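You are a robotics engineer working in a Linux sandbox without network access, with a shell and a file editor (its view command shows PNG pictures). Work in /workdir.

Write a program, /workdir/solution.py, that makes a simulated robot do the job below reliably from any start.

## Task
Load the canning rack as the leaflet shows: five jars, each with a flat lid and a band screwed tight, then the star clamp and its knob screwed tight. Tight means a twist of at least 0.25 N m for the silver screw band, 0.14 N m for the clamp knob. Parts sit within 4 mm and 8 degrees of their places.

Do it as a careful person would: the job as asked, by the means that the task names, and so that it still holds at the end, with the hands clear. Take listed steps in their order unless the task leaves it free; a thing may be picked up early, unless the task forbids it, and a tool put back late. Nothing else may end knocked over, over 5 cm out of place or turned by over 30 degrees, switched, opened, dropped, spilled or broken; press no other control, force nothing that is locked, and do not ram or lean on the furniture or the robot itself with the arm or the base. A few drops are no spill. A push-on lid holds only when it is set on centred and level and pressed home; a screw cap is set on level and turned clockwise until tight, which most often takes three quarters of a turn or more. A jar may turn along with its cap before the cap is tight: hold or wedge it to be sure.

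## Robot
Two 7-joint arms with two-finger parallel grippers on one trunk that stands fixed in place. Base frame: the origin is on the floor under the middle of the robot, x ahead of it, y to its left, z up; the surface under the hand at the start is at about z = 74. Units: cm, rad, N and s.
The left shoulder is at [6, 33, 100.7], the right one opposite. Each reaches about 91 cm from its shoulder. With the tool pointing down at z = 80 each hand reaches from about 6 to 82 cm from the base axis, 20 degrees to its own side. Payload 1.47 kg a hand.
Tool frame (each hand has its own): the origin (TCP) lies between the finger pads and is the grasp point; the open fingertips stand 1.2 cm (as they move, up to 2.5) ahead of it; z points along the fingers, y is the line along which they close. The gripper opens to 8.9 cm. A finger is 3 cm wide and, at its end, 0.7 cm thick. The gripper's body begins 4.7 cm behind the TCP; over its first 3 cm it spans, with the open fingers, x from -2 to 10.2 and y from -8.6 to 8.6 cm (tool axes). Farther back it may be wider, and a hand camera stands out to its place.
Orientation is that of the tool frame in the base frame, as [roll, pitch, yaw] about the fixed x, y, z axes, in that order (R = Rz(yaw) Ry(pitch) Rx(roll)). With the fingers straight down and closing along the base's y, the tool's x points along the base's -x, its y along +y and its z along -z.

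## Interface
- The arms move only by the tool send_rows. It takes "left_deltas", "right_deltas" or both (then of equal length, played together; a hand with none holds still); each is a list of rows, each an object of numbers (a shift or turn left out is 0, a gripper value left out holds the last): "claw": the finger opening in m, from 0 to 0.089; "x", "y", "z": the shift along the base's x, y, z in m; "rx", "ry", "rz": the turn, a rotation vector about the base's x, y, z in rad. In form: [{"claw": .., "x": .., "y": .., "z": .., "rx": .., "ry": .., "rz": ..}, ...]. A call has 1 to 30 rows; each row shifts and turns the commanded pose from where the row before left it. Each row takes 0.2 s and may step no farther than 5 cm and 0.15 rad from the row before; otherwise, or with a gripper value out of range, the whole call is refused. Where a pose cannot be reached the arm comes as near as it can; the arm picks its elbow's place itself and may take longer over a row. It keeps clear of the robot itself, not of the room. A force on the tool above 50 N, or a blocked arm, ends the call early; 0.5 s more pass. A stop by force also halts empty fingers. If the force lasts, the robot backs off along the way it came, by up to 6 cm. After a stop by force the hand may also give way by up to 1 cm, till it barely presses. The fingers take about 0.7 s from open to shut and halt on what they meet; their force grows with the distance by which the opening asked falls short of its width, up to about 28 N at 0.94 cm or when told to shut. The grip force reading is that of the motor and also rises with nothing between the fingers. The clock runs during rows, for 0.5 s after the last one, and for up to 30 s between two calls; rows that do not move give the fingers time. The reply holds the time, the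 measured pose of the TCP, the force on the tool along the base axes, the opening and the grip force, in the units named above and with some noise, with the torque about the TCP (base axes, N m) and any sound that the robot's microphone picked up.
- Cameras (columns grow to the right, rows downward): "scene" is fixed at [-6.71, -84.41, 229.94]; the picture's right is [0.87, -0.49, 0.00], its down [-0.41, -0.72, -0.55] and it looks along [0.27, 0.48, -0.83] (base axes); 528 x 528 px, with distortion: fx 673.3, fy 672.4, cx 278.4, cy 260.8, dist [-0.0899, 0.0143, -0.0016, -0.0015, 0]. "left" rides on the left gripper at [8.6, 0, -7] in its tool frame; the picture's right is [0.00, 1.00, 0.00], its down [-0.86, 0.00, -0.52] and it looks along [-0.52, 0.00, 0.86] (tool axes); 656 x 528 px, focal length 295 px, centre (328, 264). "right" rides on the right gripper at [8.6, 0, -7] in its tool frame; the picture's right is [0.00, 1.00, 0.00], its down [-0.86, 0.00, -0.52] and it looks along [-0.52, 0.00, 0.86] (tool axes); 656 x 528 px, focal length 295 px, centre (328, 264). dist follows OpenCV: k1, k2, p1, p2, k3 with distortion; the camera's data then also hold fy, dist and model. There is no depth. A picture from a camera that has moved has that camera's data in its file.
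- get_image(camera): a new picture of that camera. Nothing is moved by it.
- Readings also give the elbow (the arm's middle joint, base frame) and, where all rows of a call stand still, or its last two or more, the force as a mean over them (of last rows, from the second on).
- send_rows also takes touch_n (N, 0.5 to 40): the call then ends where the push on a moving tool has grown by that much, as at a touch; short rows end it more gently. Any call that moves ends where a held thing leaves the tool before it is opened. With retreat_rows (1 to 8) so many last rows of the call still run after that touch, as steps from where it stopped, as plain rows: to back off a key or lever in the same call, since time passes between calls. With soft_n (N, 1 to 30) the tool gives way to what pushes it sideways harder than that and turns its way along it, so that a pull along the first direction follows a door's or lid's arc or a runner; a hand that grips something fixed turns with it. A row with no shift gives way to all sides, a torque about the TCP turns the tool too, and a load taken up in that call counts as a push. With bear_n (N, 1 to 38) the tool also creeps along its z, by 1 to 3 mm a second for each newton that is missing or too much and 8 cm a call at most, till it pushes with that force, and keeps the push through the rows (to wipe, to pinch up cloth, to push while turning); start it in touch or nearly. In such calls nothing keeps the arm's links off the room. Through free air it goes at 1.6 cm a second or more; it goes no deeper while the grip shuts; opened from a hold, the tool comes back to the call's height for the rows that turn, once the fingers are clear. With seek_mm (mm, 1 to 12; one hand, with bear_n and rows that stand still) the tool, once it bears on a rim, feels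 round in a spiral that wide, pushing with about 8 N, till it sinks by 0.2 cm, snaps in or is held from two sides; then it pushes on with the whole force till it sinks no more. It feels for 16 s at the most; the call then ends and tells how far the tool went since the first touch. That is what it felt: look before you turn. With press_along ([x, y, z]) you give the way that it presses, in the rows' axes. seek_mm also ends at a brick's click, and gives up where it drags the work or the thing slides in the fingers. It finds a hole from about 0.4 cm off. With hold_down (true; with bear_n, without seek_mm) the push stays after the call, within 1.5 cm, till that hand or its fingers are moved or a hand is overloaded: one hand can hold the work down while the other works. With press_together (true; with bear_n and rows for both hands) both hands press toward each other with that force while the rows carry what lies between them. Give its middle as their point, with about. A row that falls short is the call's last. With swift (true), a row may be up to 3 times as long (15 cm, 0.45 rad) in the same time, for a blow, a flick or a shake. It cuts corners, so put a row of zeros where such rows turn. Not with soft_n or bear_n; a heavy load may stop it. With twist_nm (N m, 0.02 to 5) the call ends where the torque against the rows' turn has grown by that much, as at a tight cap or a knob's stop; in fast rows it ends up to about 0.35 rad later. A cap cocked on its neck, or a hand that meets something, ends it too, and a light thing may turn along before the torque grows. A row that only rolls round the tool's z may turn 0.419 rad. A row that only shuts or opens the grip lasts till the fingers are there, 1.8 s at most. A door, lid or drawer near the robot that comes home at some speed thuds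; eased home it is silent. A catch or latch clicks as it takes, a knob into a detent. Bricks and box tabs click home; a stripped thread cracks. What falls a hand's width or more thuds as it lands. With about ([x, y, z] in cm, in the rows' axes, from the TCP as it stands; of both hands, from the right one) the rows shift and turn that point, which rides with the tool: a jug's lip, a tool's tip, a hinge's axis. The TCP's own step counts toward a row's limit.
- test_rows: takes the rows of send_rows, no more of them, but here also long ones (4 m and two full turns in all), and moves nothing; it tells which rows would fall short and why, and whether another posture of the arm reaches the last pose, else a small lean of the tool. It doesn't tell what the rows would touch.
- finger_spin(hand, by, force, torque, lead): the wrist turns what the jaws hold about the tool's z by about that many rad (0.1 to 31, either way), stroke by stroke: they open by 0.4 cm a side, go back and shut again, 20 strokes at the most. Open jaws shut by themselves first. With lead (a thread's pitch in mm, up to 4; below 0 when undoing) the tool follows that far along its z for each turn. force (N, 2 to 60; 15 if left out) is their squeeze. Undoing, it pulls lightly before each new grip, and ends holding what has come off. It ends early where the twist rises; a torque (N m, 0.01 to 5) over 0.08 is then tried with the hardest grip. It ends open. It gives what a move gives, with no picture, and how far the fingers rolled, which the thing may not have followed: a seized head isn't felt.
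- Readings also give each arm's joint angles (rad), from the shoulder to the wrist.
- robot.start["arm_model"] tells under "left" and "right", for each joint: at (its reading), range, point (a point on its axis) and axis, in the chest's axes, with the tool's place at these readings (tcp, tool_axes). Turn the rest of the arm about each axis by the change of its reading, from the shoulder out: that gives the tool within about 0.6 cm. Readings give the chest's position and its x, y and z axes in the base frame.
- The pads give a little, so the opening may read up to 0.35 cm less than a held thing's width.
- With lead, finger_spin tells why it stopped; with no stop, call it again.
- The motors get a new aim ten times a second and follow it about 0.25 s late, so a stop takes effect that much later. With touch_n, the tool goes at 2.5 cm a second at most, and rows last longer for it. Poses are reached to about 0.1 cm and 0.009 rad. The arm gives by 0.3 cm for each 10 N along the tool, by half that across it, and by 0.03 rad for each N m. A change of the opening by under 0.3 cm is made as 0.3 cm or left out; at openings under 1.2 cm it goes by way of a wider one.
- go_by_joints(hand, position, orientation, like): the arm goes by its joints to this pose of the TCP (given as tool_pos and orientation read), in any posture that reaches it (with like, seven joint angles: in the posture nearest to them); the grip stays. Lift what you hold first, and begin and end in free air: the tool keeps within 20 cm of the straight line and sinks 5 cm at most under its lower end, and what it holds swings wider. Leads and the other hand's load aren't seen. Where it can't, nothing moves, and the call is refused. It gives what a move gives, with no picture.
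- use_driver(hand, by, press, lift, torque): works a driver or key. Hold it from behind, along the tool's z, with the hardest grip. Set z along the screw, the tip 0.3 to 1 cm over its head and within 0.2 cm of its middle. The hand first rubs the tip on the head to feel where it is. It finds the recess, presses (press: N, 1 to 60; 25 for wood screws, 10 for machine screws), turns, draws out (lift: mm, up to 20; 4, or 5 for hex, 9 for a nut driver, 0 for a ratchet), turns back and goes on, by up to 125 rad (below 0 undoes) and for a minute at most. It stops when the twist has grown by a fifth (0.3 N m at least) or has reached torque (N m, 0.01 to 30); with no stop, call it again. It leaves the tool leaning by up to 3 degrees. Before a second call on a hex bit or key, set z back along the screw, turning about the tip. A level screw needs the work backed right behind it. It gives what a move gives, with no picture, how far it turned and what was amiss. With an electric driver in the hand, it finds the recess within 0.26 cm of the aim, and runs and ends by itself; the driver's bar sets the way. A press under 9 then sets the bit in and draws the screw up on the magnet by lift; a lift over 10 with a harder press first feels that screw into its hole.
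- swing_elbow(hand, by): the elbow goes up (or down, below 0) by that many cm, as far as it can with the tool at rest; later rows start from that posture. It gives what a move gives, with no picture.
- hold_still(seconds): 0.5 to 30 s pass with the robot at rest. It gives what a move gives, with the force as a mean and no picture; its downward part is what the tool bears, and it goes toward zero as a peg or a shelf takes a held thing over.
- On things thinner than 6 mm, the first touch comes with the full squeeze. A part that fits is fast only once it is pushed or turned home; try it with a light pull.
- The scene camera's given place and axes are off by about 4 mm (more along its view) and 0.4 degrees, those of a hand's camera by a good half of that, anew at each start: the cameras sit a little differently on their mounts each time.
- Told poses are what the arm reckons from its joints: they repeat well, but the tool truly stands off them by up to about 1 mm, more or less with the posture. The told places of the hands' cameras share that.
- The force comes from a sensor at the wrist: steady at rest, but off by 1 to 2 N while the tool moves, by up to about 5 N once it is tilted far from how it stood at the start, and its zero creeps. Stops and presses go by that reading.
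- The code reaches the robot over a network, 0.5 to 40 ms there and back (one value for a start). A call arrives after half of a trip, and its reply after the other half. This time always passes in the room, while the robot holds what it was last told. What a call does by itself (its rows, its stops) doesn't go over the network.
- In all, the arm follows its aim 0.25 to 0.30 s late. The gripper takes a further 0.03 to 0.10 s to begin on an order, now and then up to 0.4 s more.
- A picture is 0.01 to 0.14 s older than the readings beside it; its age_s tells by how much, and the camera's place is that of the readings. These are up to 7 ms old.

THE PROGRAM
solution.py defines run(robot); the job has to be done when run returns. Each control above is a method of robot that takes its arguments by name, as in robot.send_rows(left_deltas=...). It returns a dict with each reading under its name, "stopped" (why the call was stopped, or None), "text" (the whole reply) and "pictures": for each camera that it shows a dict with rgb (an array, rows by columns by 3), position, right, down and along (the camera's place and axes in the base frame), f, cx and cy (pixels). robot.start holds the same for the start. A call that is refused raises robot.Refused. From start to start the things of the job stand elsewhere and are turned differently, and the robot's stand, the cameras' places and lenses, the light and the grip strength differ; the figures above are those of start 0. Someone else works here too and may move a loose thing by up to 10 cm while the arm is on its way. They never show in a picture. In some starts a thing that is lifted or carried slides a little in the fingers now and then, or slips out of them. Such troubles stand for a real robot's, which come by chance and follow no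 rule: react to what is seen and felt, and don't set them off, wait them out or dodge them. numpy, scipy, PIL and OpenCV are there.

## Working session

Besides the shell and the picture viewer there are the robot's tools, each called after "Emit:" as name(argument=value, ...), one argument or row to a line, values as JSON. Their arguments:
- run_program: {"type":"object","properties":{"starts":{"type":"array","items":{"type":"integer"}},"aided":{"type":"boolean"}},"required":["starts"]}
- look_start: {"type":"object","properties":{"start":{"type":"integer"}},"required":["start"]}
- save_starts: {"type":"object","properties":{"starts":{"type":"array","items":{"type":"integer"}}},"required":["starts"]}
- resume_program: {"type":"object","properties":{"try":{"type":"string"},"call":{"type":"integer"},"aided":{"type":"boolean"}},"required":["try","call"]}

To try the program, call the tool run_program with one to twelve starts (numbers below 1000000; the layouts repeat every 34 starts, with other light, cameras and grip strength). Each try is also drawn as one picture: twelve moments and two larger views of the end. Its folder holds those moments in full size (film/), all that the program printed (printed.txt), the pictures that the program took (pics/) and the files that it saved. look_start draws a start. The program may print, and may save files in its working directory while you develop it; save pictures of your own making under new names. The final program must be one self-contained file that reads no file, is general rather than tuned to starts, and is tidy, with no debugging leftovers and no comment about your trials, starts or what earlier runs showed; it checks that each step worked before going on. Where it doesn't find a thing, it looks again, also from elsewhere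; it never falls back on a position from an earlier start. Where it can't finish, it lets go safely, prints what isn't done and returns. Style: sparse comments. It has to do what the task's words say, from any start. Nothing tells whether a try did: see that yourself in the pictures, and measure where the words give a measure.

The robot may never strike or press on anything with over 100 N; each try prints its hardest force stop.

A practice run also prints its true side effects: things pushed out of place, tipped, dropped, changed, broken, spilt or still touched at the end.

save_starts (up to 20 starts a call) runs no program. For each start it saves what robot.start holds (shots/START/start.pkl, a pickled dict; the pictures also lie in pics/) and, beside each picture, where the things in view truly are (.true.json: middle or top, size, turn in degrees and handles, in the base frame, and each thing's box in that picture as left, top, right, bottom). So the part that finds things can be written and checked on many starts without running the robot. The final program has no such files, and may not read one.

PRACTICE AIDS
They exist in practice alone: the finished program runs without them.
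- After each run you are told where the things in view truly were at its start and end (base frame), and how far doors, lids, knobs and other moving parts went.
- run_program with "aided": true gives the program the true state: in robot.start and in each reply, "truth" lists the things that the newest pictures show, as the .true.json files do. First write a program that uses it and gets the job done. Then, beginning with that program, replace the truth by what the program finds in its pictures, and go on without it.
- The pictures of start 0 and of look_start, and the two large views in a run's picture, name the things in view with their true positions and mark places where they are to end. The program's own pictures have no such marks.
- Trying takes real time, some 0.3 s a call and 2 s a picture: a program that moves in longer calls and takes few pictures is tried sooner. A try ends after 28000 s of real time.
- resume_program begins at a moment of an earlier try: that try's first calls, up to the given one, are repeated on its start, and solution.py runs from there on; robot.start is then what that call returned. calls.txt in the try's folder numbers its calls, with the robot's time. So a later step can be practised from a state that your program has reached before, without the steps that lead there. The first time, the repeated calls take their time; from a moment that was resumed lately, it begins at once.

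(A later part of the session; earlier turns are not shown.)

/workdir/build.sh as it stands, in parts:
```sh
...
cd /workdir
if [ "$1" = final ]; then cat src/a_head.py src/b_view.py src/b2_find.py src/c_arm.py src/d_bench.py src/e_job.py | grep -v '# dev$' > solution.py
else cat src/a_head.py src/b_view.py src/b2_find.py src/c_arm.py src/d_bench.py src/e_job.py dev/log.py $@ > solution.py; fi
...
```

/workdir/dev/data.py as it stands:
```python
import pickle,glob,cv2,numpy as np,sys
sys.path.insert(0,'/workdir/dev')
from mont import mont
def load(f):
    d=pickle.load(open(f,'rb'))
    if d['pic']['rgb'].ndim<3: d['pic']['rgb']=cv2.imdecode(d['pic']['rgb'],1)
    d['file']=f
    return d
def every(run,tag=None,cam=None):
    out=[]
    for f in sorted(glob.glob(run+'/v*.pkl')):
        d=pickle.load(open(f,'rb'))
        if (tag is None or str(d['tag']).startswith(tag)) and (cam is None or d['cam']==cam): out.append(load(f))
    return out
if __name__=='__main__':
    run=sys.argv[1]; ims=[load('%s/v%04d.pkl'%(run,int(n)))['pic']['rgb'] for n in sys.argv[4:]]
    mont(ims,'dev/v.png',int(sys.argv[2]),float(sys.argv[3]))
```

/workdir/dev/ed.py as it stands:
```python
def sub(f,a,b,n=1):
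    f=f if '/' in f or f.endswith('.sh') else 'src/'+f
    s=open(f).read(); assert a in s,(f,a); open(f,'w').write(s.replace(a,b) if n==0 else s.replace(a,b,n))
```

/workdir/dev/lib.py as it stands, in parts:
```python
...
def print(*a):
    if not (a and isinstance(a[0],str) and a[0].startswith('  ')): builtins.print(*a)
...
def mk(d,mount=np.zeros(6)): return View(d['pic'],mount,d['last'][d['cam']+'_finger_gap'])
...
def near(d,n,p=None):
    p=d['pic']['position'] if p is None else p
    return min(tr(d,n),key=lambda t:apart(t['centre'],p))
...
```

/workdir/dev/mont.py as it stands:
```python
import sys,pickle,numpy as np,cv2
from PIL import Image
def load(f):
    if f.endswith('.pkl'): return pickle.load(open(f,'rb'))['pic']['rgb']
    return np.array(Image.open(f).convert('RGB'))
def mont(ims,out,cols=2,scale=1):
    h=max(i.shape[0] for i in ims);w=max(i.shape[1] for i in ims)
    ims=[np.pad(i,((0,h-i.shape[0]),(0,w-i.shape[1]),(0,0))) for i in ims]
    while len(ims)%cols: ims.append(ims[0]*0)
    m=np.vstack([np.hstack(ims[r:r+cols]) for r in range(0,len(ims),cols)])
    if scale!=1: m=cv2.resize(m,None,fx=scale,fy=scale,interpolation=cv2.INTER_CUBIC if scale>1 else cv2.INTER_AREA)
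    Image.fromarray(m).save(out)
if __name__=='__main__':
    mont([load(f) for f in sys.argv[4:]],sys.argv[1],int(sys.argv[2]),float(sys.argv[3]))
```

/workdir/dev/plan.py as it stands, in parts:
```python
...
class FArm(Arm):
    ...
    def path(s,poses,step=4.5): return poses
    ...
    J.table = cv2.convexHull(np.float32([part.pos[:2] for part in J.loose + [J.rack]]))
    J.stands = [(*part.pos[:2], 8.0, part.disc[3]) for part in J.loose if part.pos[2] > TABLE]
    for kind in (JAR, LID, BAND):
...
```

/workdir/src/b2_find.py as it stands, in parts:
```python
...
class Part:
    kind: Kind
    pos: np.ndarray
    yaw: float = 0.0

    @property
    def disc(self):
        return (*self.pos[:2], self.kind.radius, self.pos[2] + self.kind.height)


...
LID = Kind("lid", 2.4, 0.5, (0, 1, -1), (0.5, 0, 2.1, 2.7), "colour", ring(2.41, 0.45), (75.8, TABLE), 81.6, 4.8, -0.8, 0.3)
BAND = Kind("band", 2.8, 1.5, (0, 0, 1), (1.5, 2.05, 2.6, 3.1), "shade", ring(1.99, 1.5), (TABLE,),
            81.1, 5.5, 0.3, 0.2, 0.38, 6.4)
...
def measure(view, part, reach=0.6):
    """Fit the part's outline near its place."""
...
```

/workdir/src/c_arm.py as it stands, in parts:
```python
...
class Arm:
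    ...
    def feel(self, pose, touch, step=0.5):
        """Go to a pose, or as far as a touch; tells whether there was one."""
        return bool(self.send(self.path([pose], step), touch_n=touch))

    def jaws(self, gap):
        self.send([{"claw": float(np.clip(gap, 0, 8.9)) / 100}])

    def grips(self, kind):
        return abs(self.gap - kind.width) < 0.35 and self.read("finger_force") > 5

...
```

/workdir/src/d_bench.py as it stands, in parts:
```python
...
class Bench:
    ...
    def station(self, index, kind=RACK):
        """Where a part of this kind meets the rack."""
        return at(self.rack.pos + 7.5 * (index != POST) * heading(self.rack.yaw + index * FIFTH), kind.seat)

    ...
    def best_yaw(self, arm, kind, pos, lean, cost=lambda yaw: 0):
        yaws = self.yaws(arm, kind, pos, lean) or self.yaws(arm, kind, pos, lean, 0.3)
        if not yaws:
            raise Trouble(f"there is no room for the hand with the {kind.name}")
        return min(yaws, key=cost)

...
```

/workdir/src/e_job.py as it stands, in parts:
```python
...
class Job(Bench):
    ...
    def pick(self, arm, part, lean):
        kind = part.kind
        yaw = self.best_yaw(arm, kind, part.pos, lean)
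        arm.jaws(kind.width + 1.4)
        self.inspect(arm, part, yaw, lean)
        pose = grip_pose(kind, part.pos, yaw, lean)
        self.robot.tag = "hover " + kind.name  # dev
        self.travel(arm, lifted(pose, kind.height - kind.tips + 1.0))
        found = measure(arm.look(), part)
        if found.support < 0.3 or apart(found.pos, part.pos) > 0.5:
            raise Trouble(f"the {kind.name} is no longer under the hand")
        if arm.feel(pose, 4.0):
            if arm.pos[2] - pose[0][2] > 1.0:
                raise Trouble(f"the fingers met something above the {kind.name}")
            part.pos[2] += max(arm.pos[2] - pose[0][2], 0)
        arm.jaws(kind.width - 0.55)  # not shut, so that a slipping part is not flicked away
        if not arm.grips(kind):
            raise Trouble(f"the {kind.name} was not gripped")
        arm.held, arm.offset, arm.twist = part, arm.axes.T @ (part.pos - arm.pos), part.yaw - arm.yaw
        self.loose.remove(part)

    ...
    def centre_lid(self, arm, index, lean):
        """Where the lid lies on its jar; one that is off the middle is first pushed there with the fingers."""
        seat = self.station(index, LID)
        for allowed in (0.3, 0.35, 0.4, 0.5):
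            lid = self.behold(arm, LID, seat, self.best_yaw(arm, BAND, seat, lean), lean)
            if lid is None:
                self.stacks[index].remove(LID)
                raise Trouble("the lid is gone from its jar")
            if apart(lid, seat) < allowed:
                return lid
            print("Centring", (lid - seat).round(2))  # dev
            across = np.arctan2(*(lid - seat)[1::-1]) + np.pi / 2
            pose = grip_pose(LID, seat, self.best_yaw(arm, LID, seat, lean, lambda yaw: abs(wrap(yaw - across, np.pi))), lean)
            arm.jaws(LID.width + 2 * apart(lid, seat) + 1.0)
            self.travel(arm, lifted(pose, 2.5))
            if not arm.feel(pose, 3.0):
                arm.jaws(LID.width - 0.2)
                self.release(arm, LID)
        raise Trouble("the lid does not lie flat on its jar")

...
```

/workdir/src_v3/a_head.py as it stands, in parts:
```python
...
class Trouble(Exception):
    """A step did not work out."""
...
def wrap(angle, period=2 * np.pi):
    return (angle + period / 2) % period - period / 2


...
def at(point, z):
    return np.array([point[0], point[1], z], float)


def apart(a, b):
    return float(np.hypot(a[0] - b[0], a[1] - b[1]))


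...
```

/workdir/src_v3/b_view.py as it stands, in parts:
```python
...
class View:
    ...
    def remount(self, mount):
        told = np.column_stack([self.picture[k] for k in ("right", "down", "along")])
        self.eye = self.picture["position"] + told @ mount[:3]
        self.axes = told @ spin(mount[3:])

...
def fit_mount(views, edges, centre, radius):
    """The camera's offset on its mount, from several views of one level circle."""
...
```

```bash
cd /workdir && grep -h "^mount" runs/028_*/log.txt | sed -E 's/ +/ /g' | cut -c1-80; echo; grep -B22 "^mount left" runs/028_start92/log.txt | cut -c1-110; cat dev/lib.py | head -50; cat dev/lidchk.py
```

```text
mount right [-0.036 -0.165 -0.266 -0.003 -0.002 0.003] 0.018941554739772593
mount left [-0.252 0.044 0.263 -0.003 0.002 -0.003] 0.018108592561832376
mount right [ 0.103 0.024 -0.424 -0.001 0.003 0. ] 0.02355429970696455
mount left [-0.15 0.15 -0.144 -0.006 -0.003 -0.005] 0.01686911614836765
mount right [-0.193 0.235 0.341 -0.004 -0.001 0.004] 0.020121242461770345
mount left [-0.373 0.135 0.236 -0.004 0.003 0.001] 0.01882333519832176
mount right [ 0.234 0.119 0.107 -0.002 0.002 -0.002] 0.02119136909838233
mount left [ 0.039 -0.043 0.175 -0.003 -0. -0.002] 0.021427728590931235
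mount right [ 0.169 -0.028 0.499 -0.003 0.004 -0. ] 0.019091902781159773
mount left [-0.214 -0.072 0.376 -0.003 0.005 -0.002] 0.019510287727349987
mount right [ 0.038 0.008 0.048 -0.003 0.004 -0.003] 0.01262659320247691
mount left [-0.01 0.018 -0.102 -0.005 0.002 -0.004] 0.021965321452294653
mount right [-0.08 -0.144 -0.012 -0.005 0.004 -0.004] 0.023306913402925216
mount left [-0.215 0.115 -0.3 0. 0.002 0.006] 0.018392154351376422
mount right [ 0.08 0.125 -0.057 -0.001 0.002 0.003] 0.019362113250088898
mount left [ 0.012 -0.108 0.174 -0.004 0.004 0.001] 0.020983888684536142
mount right [ 0.057 0.05 -0.196 -0.003 0.002 0.001] 0.02300221271774157
mount left [-0.352 -0.077 -0.282 -0.003 0.001 -0.001] 0.028623920455627824
mount right [ 0.092 0.097 -0.199 -0.007 0.003 -0.008] 0.02691835522433919
mount left [ 0.166 -0.018 -0.17 -0.002 -0.003 -0.002] 0.03137163562804136
mount right [ 0.031 -0.111 0.024 -0.005 -0.004 -0.002] 0.01766673604971808
mount left [ 0.336 0.001 0.138 -0.003 0.004 -0.002] 0.01873729399352819
mount right [ 0.001 0.177 -0.42 -0.003 0.003 -0.003] 0.02027086507116194
mount left [ 0.093 -0.164 -0.318 -0.003 -0.001 -0.003] 0.018851832084556885

29 PIC right cal
  measure band [45.68 -9.63 74.  ] [-0.46  0.1 ] yaw 0.000 sup 1.00 scale -0.050
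mount right [ 0.092  0.097 -0.199 -0.007  0.003 -0.008] 0.02691835522433919
30 r t61 n23  p [35.09, -49.94, 103.02] o [3.14, 0.003, -0.527] F [-0.1, 0.6, 0.1] Tz 0.01 g 8.88 0.1 j7 0.117
31 l t67 n25  p [47.97, 3.73, 90.05] o [3.135, -0.004, -2.204] F [0.5, 0.1, -0.2] Tz -0.01 g 8.88 0.0 j7 -1.67
32 PIC left cal
  measure band [45.21 -0.33 74.  ] [ 0.08 -0.15] yaw 0.000 sup 1.00 scale -0.011
33 l t69 n6  p [47.14, 2.61, 99.04] o [-3.138, 0.002, -2.205] F [0.5, 0.1, -0.4] Tz -0.01 g 8.88 0.1 j7 -1.606
34 PIC left cal
  measure band [45.11 -0.34 74.  ] [-0.03 -0.17] yaw 0.000 sup 1.00 scale -0.032
35 l t70 n6  p [42.53, -5.73, 90.02] o [-3.14, 0.002, -2.005] F [0.4, -0.1, -0.2] Tz -0.01 g 8.88 0.0 j7 -1.26
36 PIC left cal
  measure band [45.17 -0.42 74.  ] [ 0.03 -0.25] yaw 0.000 sup 1.00 scale -0.047
37 l t76 n24  p [50.13, 3.29, 90.02] o [-3.14, -0.003, 0.599] F [0.2, -0.1, -0.4] Tz 0.0 g 8.88 0.0 j7 0.988 J
38 PIC left cal
  measure band [45.07 -0.25 74.  ] [-0.06 -0.08] yaw 0.000 sup 1.00 scale -0.044
39 l t78 n6  p [42.75, -2.55, 99.0] o [-3.141, 0.002, 0.796] F [0.3, 0.0, -0.2] Tz 0.0 g 8.88 0.0 j7 1.47 J [1
40 PIC left cal
  measure band [44.97 -0.3  74.  ] [-0.17 -0.13] yaw 0.000 sup 1.00 scale -0.040
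41 l t80 n6  p [41.73, -3.76, 89.98] o [3.138, -0.004, 0.794] F [0.3, 0.0, -0.2] Tz -0.01 g 8.88 0.0 j7 1.429 
42 PIC left cal
  measure band [45.02 -0.27 74.  ] [-0.12 -0.1 ] yaw 0.000 sup 1.00 scale -0.021
mount left [ 0.166 -0.018 -0.17  -0.002 -0.003 -0.002] 0.03137163562804136
import sys,builtins; sys.path.insert(0,'/workdir/dev')
from data import *; from geo import top,side,plane
def print(*a):
    if not (a and isinstance(a[0],str) and a[0].startswith('  ')): builtins.print(*a)
for f in ('a_head','b_view','b2_find','c_arm'): exec(open('/workdir/src/%s.py'%f).read())
np.set_printoptions(precision=3,suppress=True,linewidth=200)
def mk(d,mount=np.zeros(6)): return View(d['pic'],mount,d['last'][d['cam']+'_finger_gap'])
def tr(d,n): return [t for t in d['truth'] if n in t['name']]
def near(d,n,p=None):
    p=d['pic']['position'] if p is None else p
    return min(tr(d,n),key=lambda t:apart(t['centre'],p))
NAMES={'rack':'rack','jar':'jar','lid':'lid','band':'band','star':'clamp','knob':'knob'}
import sys,re,numpy as np,pickle
for R in sys.argv[1:]:
    L=open(R+'/log.txt').read().split('\n'); out=[]
    for i,l in enumerate(L):
        m=re.match(r'(\d+) PIC \w+ confirm lid',l)
        if m:
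            k=re.search(r'lid \[(.*?)\] \[(.*?)\] yaw \S+ sup (\S+) scale (\S+)',L[i+1]); p=np.array(k.group(1).split(),float)
            T=pickle.load(open(R+'/v%04d.pkl'%int(m.group(1)),'rb'))['truth']
            if not T: continue
            near=lambda n:min((t for t in T if n in t['name']),key=lambda t:np.linalg.norm(np.subtract(t['centre'],p)))
            lid,jar=near('lid'),near('jar')
            e=np.linalg.norm(p[:2]-lid['centre'][:2]); o=np.linalg.norm(np.subtract(lid['centre'],jar['centre'])[:2])
            if e>0.2 or o>0.15 or lid['tilt']>0: out.append('%s: err %.2f off %.2f z %.1f tilt %d sup %s'%(m.group(1),e,o,lid['centre'][2],lid['tilt'],k.group(3)))
    print(R[-8:],' | '.join(out))
```

```bash
cd /workdir && cat dev/data.py | head -30; cat > dev/calchk.py <<'E'
import sys; sys.path.insert(0,'/workdir/dev')
from lib import *
import pickle,glob
def load(R,n):
    d=pickle.load(open(R+'/v%04d.pkl'%n,'rb')); d['pic']['rgb']=cv2.imdecode(d['pic']['rgb'],1); return d
for R,ns in (('runs/029_start92',(48,50,54,57,59,61)),('runs/028_start92',(32,34,36,38,40,42))):
    views=[];edges=[]
    for n in ns:
        d=load(R,n); v=mk(d); t=near(d,'band',(45,-0.3))
        f=measure(v,Part(BAND,at(t['centre'],74.)),0.9); views.append(v); edges.append(f.edges)
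        print(n,t['centre'],f.pos,round(f.support,2),round(f.growth,3),d['pic']['position'],d['pic'].get('age_s'))
    m,e=fit_mount(views,edges,at(t['centre'],75.5),1.99); print(m,e)
    for v in views:
        v.remount(m); f=measure(v,Part(BAND,at(t['centre'],74.)),0.9); print('->',f.pos,round(f.growth,3))
E
python dev/calchk.py
```

```text
import pickle,glob,cv2,numpy as np,sys
sys.path.insert(0,'/workdir/dev')
from mont import mont
def load(f):
    d=pickle.load(open(f,'rb'))
    if d['pic']['rgb'].ndim<3: d['pic']['rgb']=cv2.imdecode(d['pic']['rgb'],1)
    d['file']=f
    return d
def every(run,tag=None,cam=None):
    out=[]
    for f in sorted(glob.glob(run+'/v*.pkl')):
        d=pickle.load(open(f,'rb'))
        if (tag is None or str(d['tag']).startswith(tag)) and (cam is None or d['cam']==cam): out.append(load(f))
    return out
if __name__=='__main__':
    run=sys.argv[1]; ims=[load('%s/v%04d.pkl'%(run,int(n)))['pic']['rgb'] for n in sys.argv[4:]]
    mont(ims,'dev/v.png',int(sys.argv[2]),float(sys.argv[3]))
48 [45.2, -0.3, 74.7] [45.279 -0.171 74.   ] 1.0 0.008 [43.4  -3.07 97.01] 0.138Traceback (most recent call last):
  File "/workdir/dev/calchk.py", line 9, in <module>
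    d=load(R,n); v=mk(d); t=near(d,'band',(45,-0.3))
  File "/workdir/dev/calchk.py", line 5, in load
    d=pickle.load(open(R+'/v%04d.pkl'%n,'rb')); d['pic']['rgb']=cv2.imdecode(d['pic']['rgb'],1); return d
                  ~~~~^^^^^^^^^^^^^^^^^^^^^^^
FileNotFoundError: [Errno 2] No such file or directory: 'runs/029_start92/v0050.pkl'
```

```bash
cd /workdir && ls runs/029_start92 | head -30 | tr '\n' ' '; sed -i 's/(48,50,54,57,59,61)/(48,51,54,57,59,61)/' dev/calchk.py; python dev/calchk.py
```

```text
calls.txt film film.png log.txt pics printed.txt solution.py v0003.pkl v0005.pkl v0008.pkl v0010.pkl v0013.pkl v0015.pkl v0018.pkl v0021.pkl v0024.pkl v0027.pkl v0029.pkl v0031.pkl v0033.pkl v0035.pkl v0037.pkl v0039.pkl v0043.pkl v0045.pkl v0048.pkl v0051.pkl v0054.pkl v0057.pkl v0059.pkl 48 [45.2, -0.3, 74.7] [45.279 -0.171 74.   ] 1.0 0.008 [43.4  -3.07 97.01] 0.138
51 [45.2, -0.3, 74.7] [45.152 -0.27  74.   ] 1.0 -0.021 [ 42.45  -4.4  106.04] 0.117
54 [45.2, -0.3, 74.7] [45.192 -0.211 74.   ] 1.0 -0.034 [ 39.36 -13.38  96.99] 0.139
57 [45.2, -0.3, 74.7] [45.036 -0.257 74.   ] 1.0 -0.043 [57.47  8.25 97.  ] 0.113
59 [45.2, -0.3, 74.7] [45.006 -0.327 74.   ] 1.0 -0.045 [ 49.12   3.63 106.19] 0.119
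61 [45.2, -0.3, 74.7] [45.006 -0.23  74.   ] 1.0 -0.025 [47.94  2.6  97.02] 0.135
[ 0.198 -0.175 -0.106 -0.004 -0.006  0.   ] 0.038652481656642666
-> [45.146 -0.209 74.   ] 0.01
-> [45.08  -0.303 74.   ] -0.019
-> [45.117 -0.253 74.   ] -0.026
-> [45.117 -0.259 74.   ] -0.034
-> [45.078 -0.304 74.   ] -0.043
-> [45.141 -0.21  74.   ] -0.022
32 [45.2, -0.3, 74.7] [45.215 -0.326 74.   ] 1.0 -0.01 [42.94 -3.17 97.13] 0.118
34 [45.2, -0.3, 74.7] [45.105 -0.338 74.   ] 1.0 -0.032 [ 42.    -4.3  106.07] 0.134
36 [45.2, -0.3, 74.7] [45.171 -0.418 74.   ] 1.0 -0.047 [ 38.91 -13.54  97.04] 0.116
38 [45.2, -0.3, 74.7] [45.073 -0.248 74.   ] 1.0 -0.044 [57.16  8.09 97.09] 0.124
40 [45.2, -0.3, 74.7] [44.97  -0.303 74.   ] 1.0 -0.04 [ 48.72   3.55 106.03] 0.13
42 [45.2, -0.3, 74.7] [45.017 -0.271 74.   ] 1.0 -0.021 [47.69  2.35 97.03] 0.126
[ 0.166 -0.018 -0.17  -0.002 -0.003 -0.002] 0.031359353431839
-> [45.114 -0.306 74.   ] 0.003
-> [45.033 -0.324 74.   ] -0.022
-> [45.103 -0.344 74.   ] -0.032
-> [45.094 -0.349 74.   ] -0.029
-> [45.038 -0.328 74.   ] -0.031
-> [45.114 -0.306 74.   ] -0.008
```

```bash
cd /workdir && python dev/data.py runs/029_start92 2 0.8 94 96 108 110 && grep -E "^(95|97|98|111) " runs/029_start92/log.txt | cut -c1-330
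```

```text
95 l t450 n7  p [60.1, -1.99, 78.52] o [-3.138, 0.0, -0.579] F [0.2, 0.2, -0.5] Tz 0.0 g 6.2 0.1 j7 -0.182 J [0.838, 0.838, -0.365] 
97 l t452 n5 {'touch_n': 4.0} p [60.02, -2.07, 76.83] o [-3.136, 0.0, -0.579] F [0.1, 0.1, 0.2] Tz 0.0 g 6.2 0.2 j7 -0.182 J [0.834, 0.864, -0.354] stopped in row 5 (left hand): the force on the tool changed by as much as was asked; the commanded pose now lies on the row's line, as far along as the tool got
98 l t453 n1  p [60.3, -1.96, 77.1] o [-3.14, -0.011, -0.572] F [0.4, 1.6, 3.9] Tz 0.03 g 4.32 1.4 j7 -0.182 J [0.831, 0.857, -0.356] 
111 l t468 n5 {'touch_n': 4.0} p [60.11, -2.14, 76.24] o [3.14, 0.0, -0.576] F [0.4, 0.2, -0.3] Tz 0.0 g 6.2 0.0 j7 -0.18 J [0.819, 0.876, -0.339] 
```

View /workdir/dev/v.png

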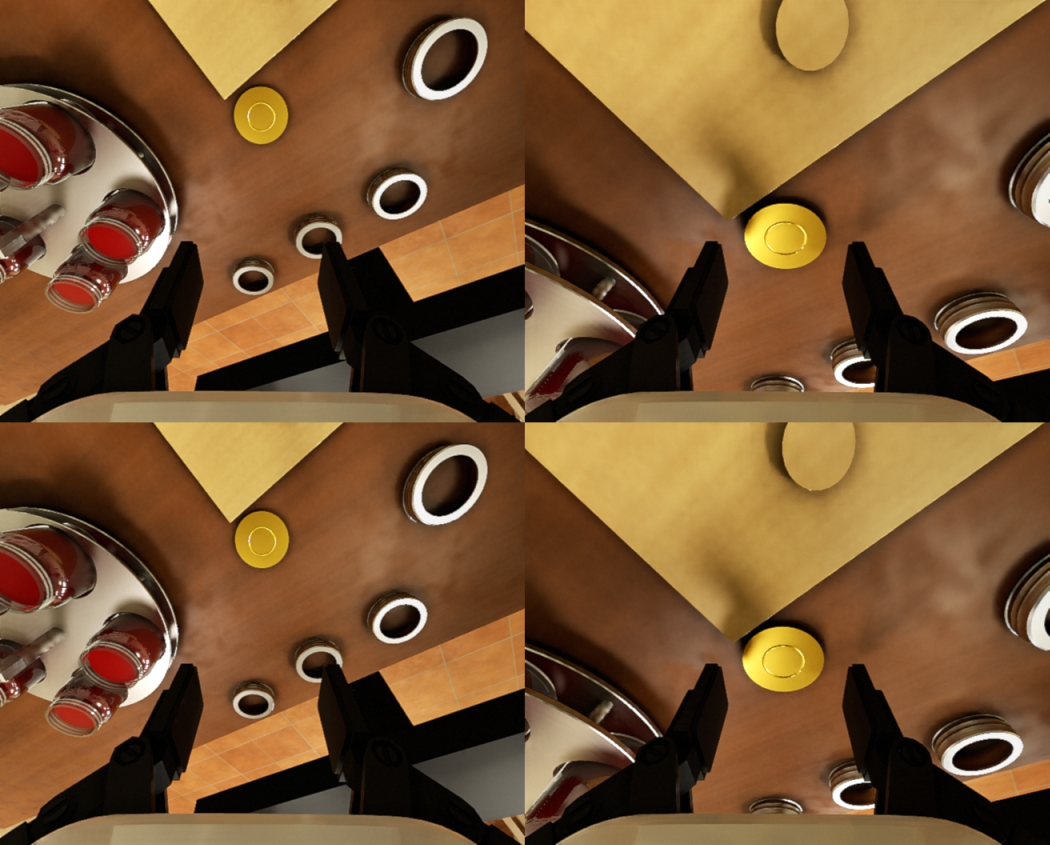

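```bash
cd /workdir && python - <<'E'
import pickle,glob,json,numpy as np
d=pickle.load(open('runs/029_start92/v0094.pkl','rb'))
for t in d['truth']: print({k:v for k,v in t.items() if k in('name','centre','size','yaw')})
f=sorted(glob.glob('shots/*/pics/*scene.true.json'))
print(len(f))
j=json.load(open(f[0])); 
for t in (j if isinstance(j,list) else j.get('things',j)): print({k:v for k,v in t.items() if k in('name','centre','size','yaw')})
E
```

```text
{'name': 'round canning rack', 'centre': [64.2, 19.6, 79.6], 'size': [22.0, 22.0, 11.2], 'yaw': -75.0}
{'name': 'open strawberry jam jar', 'centre': [59.5, 13.7, 78.3], 'size': [5.8, 5.8, 7.2], 'yaw': 77.0}
{'name': 'flat gold lid', 'centre': [60.1, -2.0, 74.2], 'size': [4.8, 4.8, 0.5], 'yaw': -69.0}
{'name': 'open strawberry jam jar', 'centre': [64.5, 27.0, 78.3], 'size': [5.8, 5.8, 7.2], 'yaw': 104.0}
{'name': 'flat gold lid', 'centre': [75.8, -11.8, 76.0], 'size': [4.8, 4.8, 0.5], 'yaw': -86.0}
{'name': 'open strawberry jam jar', 'centre': [68.3, 13.2, 78.3], 'size': [5.8, 5.8, 7.2], 'yaw': -169.0}
{'name': 'flat gold lid', 'centre': [76.4, -20.0, 76.0], 'size': [4.8, 4.8, 0.5], 'yaw': -86.0}
{'name': 'open strawberry jam jar', 'centre': [71.4, 21.4, 78.3], 'size': [5.8, 5.8, 7.2], 'yaw': -111.0}
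{'name': 'flat gold lid', 'centre': [71.0, 21.2, 82.0], 'size': [4.8, 4.8, 0.5], 'yaw': -60.0}
{'name': 'open strawberry jam jar', 'centre': [57.2, 22.2, 78.3], 'size': [5.8, 5.8, 7.2], 'yaw': 5.0}
{'name': 'flat gold lid', 'centre': [68.3, -16.4, 76.0], 'size': [4.8, 4.8, 0.5], 'yaw': -86.0}
{'name': 'blue star clamp', 'centre': [69.4, 50.2, 77.0], 'size': [13.4, 12.7, 1.6], 'yaw': -54.0}
{'name': 'silver screw band', 'centre': [43.8, 9.9, 74.7], 'size': [5.6, 5.4, 1.5], 'yaw': -21.0}
{'name': 'silver screw band', 'centre': [56.3, -26.6, 74.7], 'size': [5.6, 5.4, 1.5], 'yaw': 55.0}
{'name': 'silver screw band', 'centre': [45.9, -9.8, 74.7], 'size': [5.6, 5.4, 1.5], 'yaw': 22.0}
{'name': 'silver screw band', 'centre': [45.2, -0.3, 74.7], 'size': [5.6, 5.4, 1.5], 'yaw': 35.0}
54
{'name': 'round canning rack', 'centre': [52.4, 8.0, 79.6], 'size': [22.0, 22.0, 11.2], 'yaw': -91.0}
{'name': 'open strawberry jam jar', 'centre': [44.1, 34.3, 77.6], 'size': [5.8, 5.8, 7.2], 'yaw': -109.0}
{'name': 'flat gold lid', 'centre': [60.3, -11.8, 76.0], 'size': [4.8, 4.8, 0.5], 'yaw': -83.0}
{'name': 'open strawberry jam jar', 'centre': [35.1, 16.6, 77.6], 'size': [5.8, 5.8, 7.2], 'yaw': 43.0}
{'name': 'flat gold lid', 'centre': [61.3, -19.9, 76.0], 'size': [4.8, 4.8, 0.5], 'yaw': -83.0}
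{'name': 'open strawberry jam jar', 'centre': [33.3, 40.4, 77.6], 'size': [5.8, 5.8, 7.2], 'yaw': -31.0}
{'name': 'flat gold lid', 'centre': [62.3, -28.1, 76.0], 'size': [4.8, 4.8, 0.5], 'yaw': -83.0}
{'name': 'open strawberry jam jar', 'centre': [44.0, 45.1, 77.6], 'size': [5.8, 5.8, 7.2], 'yaw': 13.0}
{'name': 'flat gold lid', 'centre': [53.0, -16.8, 76.0], 'size': [4.8, 4.8, 0.5], 'yaw': -83.0}
{'name': 'open strawberry jam jar', 'centre': [47.8, 57.0, 77.6], 'size': [5.8, 5.8, 7.2], 'yaw': 97.0}
{'name': 'flat gold lid', 'centre': [54.0, -24.9, 76.0], 'size': [4.8, 4.8, 0.5], 'yaw': -83.0}
{'name': 'blue star clamp', 'centre': [70.9, 37.2, 77.0], 'size': [13.4, 12.7, 1.6], 'yaw': -63.0}
{'name': 'silver screw band', 'centre': [32.9, 7.7, 74.7], 'size': [5.6, 5.4, 1.5], 'yaw': 11.0}
{'name': 'silver screw band', 'centre': [33.8, -1.5, 74.7], 'size': [5.6, 5.4, 1.5], 'yaw': 65.0}
{'name': 'silver screw band', 'centre': [42.8, -24.4, 74.7], 'size': [5.6, 5.4, 1.5], 'yaw': 98.0}
{'name': 'silver screw band', 'centre': [42.1, -38.0, 74.7], 'size': [5.6, 5.4, 1.5], 'yaw': -27.0}
```

```bash
cd /workdir && python - <<'E'
import sys; sys.path.insert(0,'dev')
from ed import sub
sub('e_job.py','''        yaw = self.best_yaw(arm, kind, part.pos, lean)
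        arm.jaws(kind.width + 1.4)
''','''        yaw = self.best_yaw(arm, kind, part.pos, lean, lambda yaw: sum(abs(wrap(yaw - old, np.pi)) < 0.7 for old in part.tried))
        arm.jaws(kind.width + 1.4)
''')
sub('e_job.py','''        if arm.feel(pose, 4.0):
            if arm.pos[2] - pose[0][2] > 1.0:
                raise Trouble(f"the fingers met something above the {kind.name}")
            part.pos[2] += max(arm.pos[2] - pose[0][2], 0)
        arm.jaws(kind.width - 0.55)  # not shut, so that a slipping part is not flicked away
        if not arm.grips(kind):
            raise Trouble(f"the {kind.name} was not gripped")
''','''        part.tried += (yaw,)
        touched = arm.feel(pose, 4.0)
        if arm.pos[2] - pose[0][2] > 1.0:
            raise Trouble(f"the fingers met something above the {kind.name}")
        arm.jaws(kind.width - 0.55)  # not shut, so that a slipping part is not flicked away
        if not arm.grips(kind):
            raise Trouble(f"the {kind.name} was not gripped")
        part.pos[2] += touched * max(arm.pos[2] - pose[0][2], 0)
        part.tried = ()
''')
sub('b2_find.py','''    yaw: float = 0.0

    @property''','''    yaw: float = 0.0
    tried: tuple = ()  # yaws of the hand at which it could not be taken

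    @property''')
sub('e_job.py','''        seat = self.station(index, LID)
        for allowed in (0.3, 0.35, 0.4, 0.5):
''','''        seat = lid = self.station(index, LID)
        for _ in range(4):
            before = lid
''')
sub('e_job.py','''            if apart(lid, seat) < allowed:
''','''            if apart(lid, seat) < (0.6 if apart(lid, before) < 0.15 else 0.33):
''')
sub('e_job.py','(*part.pos[:2], 8.0, part.disc[3])','(*part.pos[:2], 9.5 if part.kind is LID else 8.0, part.disc[3])')
E
./build.sh && python dev/plan.py 2>&1 | tail -40
```

```text
1268 solution.py
0 jL jL jL jL jL lR lL lR lR lR bL bL bL bR sL holes 0 high 78.8 unreach 0 5s
1 jL jL jL jL jL lR lL lR lR lR bL bR bL bR sL holes 0 high 78.8 unreach 0 4s
2 jL jL jL jL jL lL lL lL0.05 lR0.15 lR0.15 bL bL bL bR0.15 sL holes 0 high 78.8 unreach 0 5s
3 jL0.05 jL jL jL jL lL0.25 lR0.05> lL lR0.10 lR0.10 lR bL0.05 bL bR0.10 bL0.55> bL0.10 sL0.05 holes 0 high 78.8 unreach 0 7s
4 jL jL jL jL jL0.05 lR lR lR lR lR bL bL bR bR sL holes 0 high 78.8 unreach 0 4s
5 jL jL jL jL jL lR lL lR lR lR bL bL bL bL sL holes 0 high 78.8 unreach 3 6s
6 jL jL jL jL jL lL lL0.10 lR0.15 lR lR bL bL bL bR sL holes 0 high 78.8 unreach 0 7s
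7 jL jL jL jL jL lR0.30 lR0.20 lR lR lR bL bL bL bR sL holes 1 high 78.8 unreach 0 5s
8 jL0.15 jL0.15 jL jL jL lR0.15> lL0.15 lR> lL0.20 lR0.20 lR lR bL0.15 bL bL0.15 bR sL0.25 holes 0 high 78.8 unreach 0 8s
9 jL jL jL jL jL lL0.30 lR0.30> lL lR0.20 lR0.20 lR0.25 bL bL bR0.20 bL0.20 sL0.05 holes 0 high 78.8 unreach 0 5s
10 jL jL jL jL jL lL0.05 lR0.10 lR lR lR bL bL bR bR sL holes 0 high 78.8 unreach 0 4s
11 jL jL jL jL jL lL lL0.10 lL0.10 lR0.15 lR bL bL bL bL sL holes 0 high 78.8 unreach 0 5s
12 jL jL jL jL jL lR0.10 lR0.10 lR lR lR0.15 bL bL bR bL sL holes 0 high 78.8 unreach 0 5s
13 jL jL jL jL jL lL lL0.05 lL0.20 lR0.10 lR bL bL bL bL sL holes 0 high 78.8 unreach 0 6s
14 jL jL jL jL jL lL0.25 lR0.20 lR0.10 lR lR bL bL bL bR sL holes 0 high 78.8 unreach 0 4s
15 jL jL jL jL jL lR lR lR lR lR bL bL bR bR sL holes 0 high 78.8 unreach 0 4s
16 jL jL jL jL jL lL lL lL lR lR bL bL bL bR sL holes 0 high 78.8 unreach 0 4s
17 jL jL jL jL jL lR0.30> lL0.20 lR0.30 lR0.05 lR0.20 lR0.25 bL bL bR0.05 bR sL holes 0 high 79.4 unreach 0 6s
18 jL jL jL jL jL lL0.05 lL0.20 lR lR lR bL bL bL bL0.15 sL holes 0 high 78.8 unreach 0 6s
19 jL jL jL jL jL lL lL0.15 lR lR lR bL bL bL bR sL holes 0 high 78.8 unreach 0 5s
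20 jL jL jL jL jL lR0.25 lR0.25 lR lR lR bL bL bL bR0.35> bL sL holes 0 high 78.8 unreach 0 6s
21 jL jL jL jL jL0.05 lL lL lL0.05 lR lR bL bL bR0.15 bR sL holes 0 high 78.8 unreach 0 6s
22 jL jL jL jL jL lL lL0.05 lR lR lR bL bL bR bR sL holes 0 high 78.8 unreach 0 6s
23 jL jL jL jL jL lR0.25> lL lR> lL lR0.20 lR0.05 lR0.10 bL bL bR0.20 bR0.05 sL holes 0 high 78.8 unreach 0 9s
24 jL jL jL jL jL lL0.20 lR0.20> lL lR0.30 lR0.25 lR0.10 bL bL bL bR> bL0.15 sL holes 0 high 78.8 unreach 0 9s
25 jL jL jL jL jL lL lR lR lR lL0.40> lR bL bL bL bR sL0.60> sL holes 0 high 78.8 unreach 0 9s
26 jL jL jL jL jL lL0.10 lL0.25 lL0.30 lR0.20 lR0.15 bL bL bL bL0.15 sL0.55> sL holes 1 high 78.8 unreach 0 8s
27 jL jL jL jL jL lR lR lR lR lR bL bL bL bR sL holes 0 high 78.8 unreach 0 5s
28 jL jL jL jL jL lL lL0.20 lL0.20 lR0.30 lR0.15 bL bL bL bL0.05 sL holes 0 high 78.8 unreach 0 6s
29 jL jL jL jL jL lL lL0.15 lR lR lR0.05 bL bL bL bR sL holes 0 high 78.8 unreach 0 5s
30 jL jL jL jL jL lL lL0.05 lL0.10 lL0.20 lR0.10 bL bL bL bL sL holes 0 high 78.8 unreach 0 5s
31 jR jL jL jL jL lR0.20 lR0.10 lR lR lR bL bL bR bR sL holes 0 high 78.8 unreach 0 6s
32 jL jL jL jL jL lR0.05 lR lR lR0.05 lR0.20 bL bR bR bL0.30> bL0.15 sL holes 0 high 78.8 unreach 0 5s
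33 jL jL jL jL jL lR lR lR lR lR0.55> lL0.30 bL bL bR bR sL holes 1 high 78.8 unreach 0 7s
50.3039118134265
```

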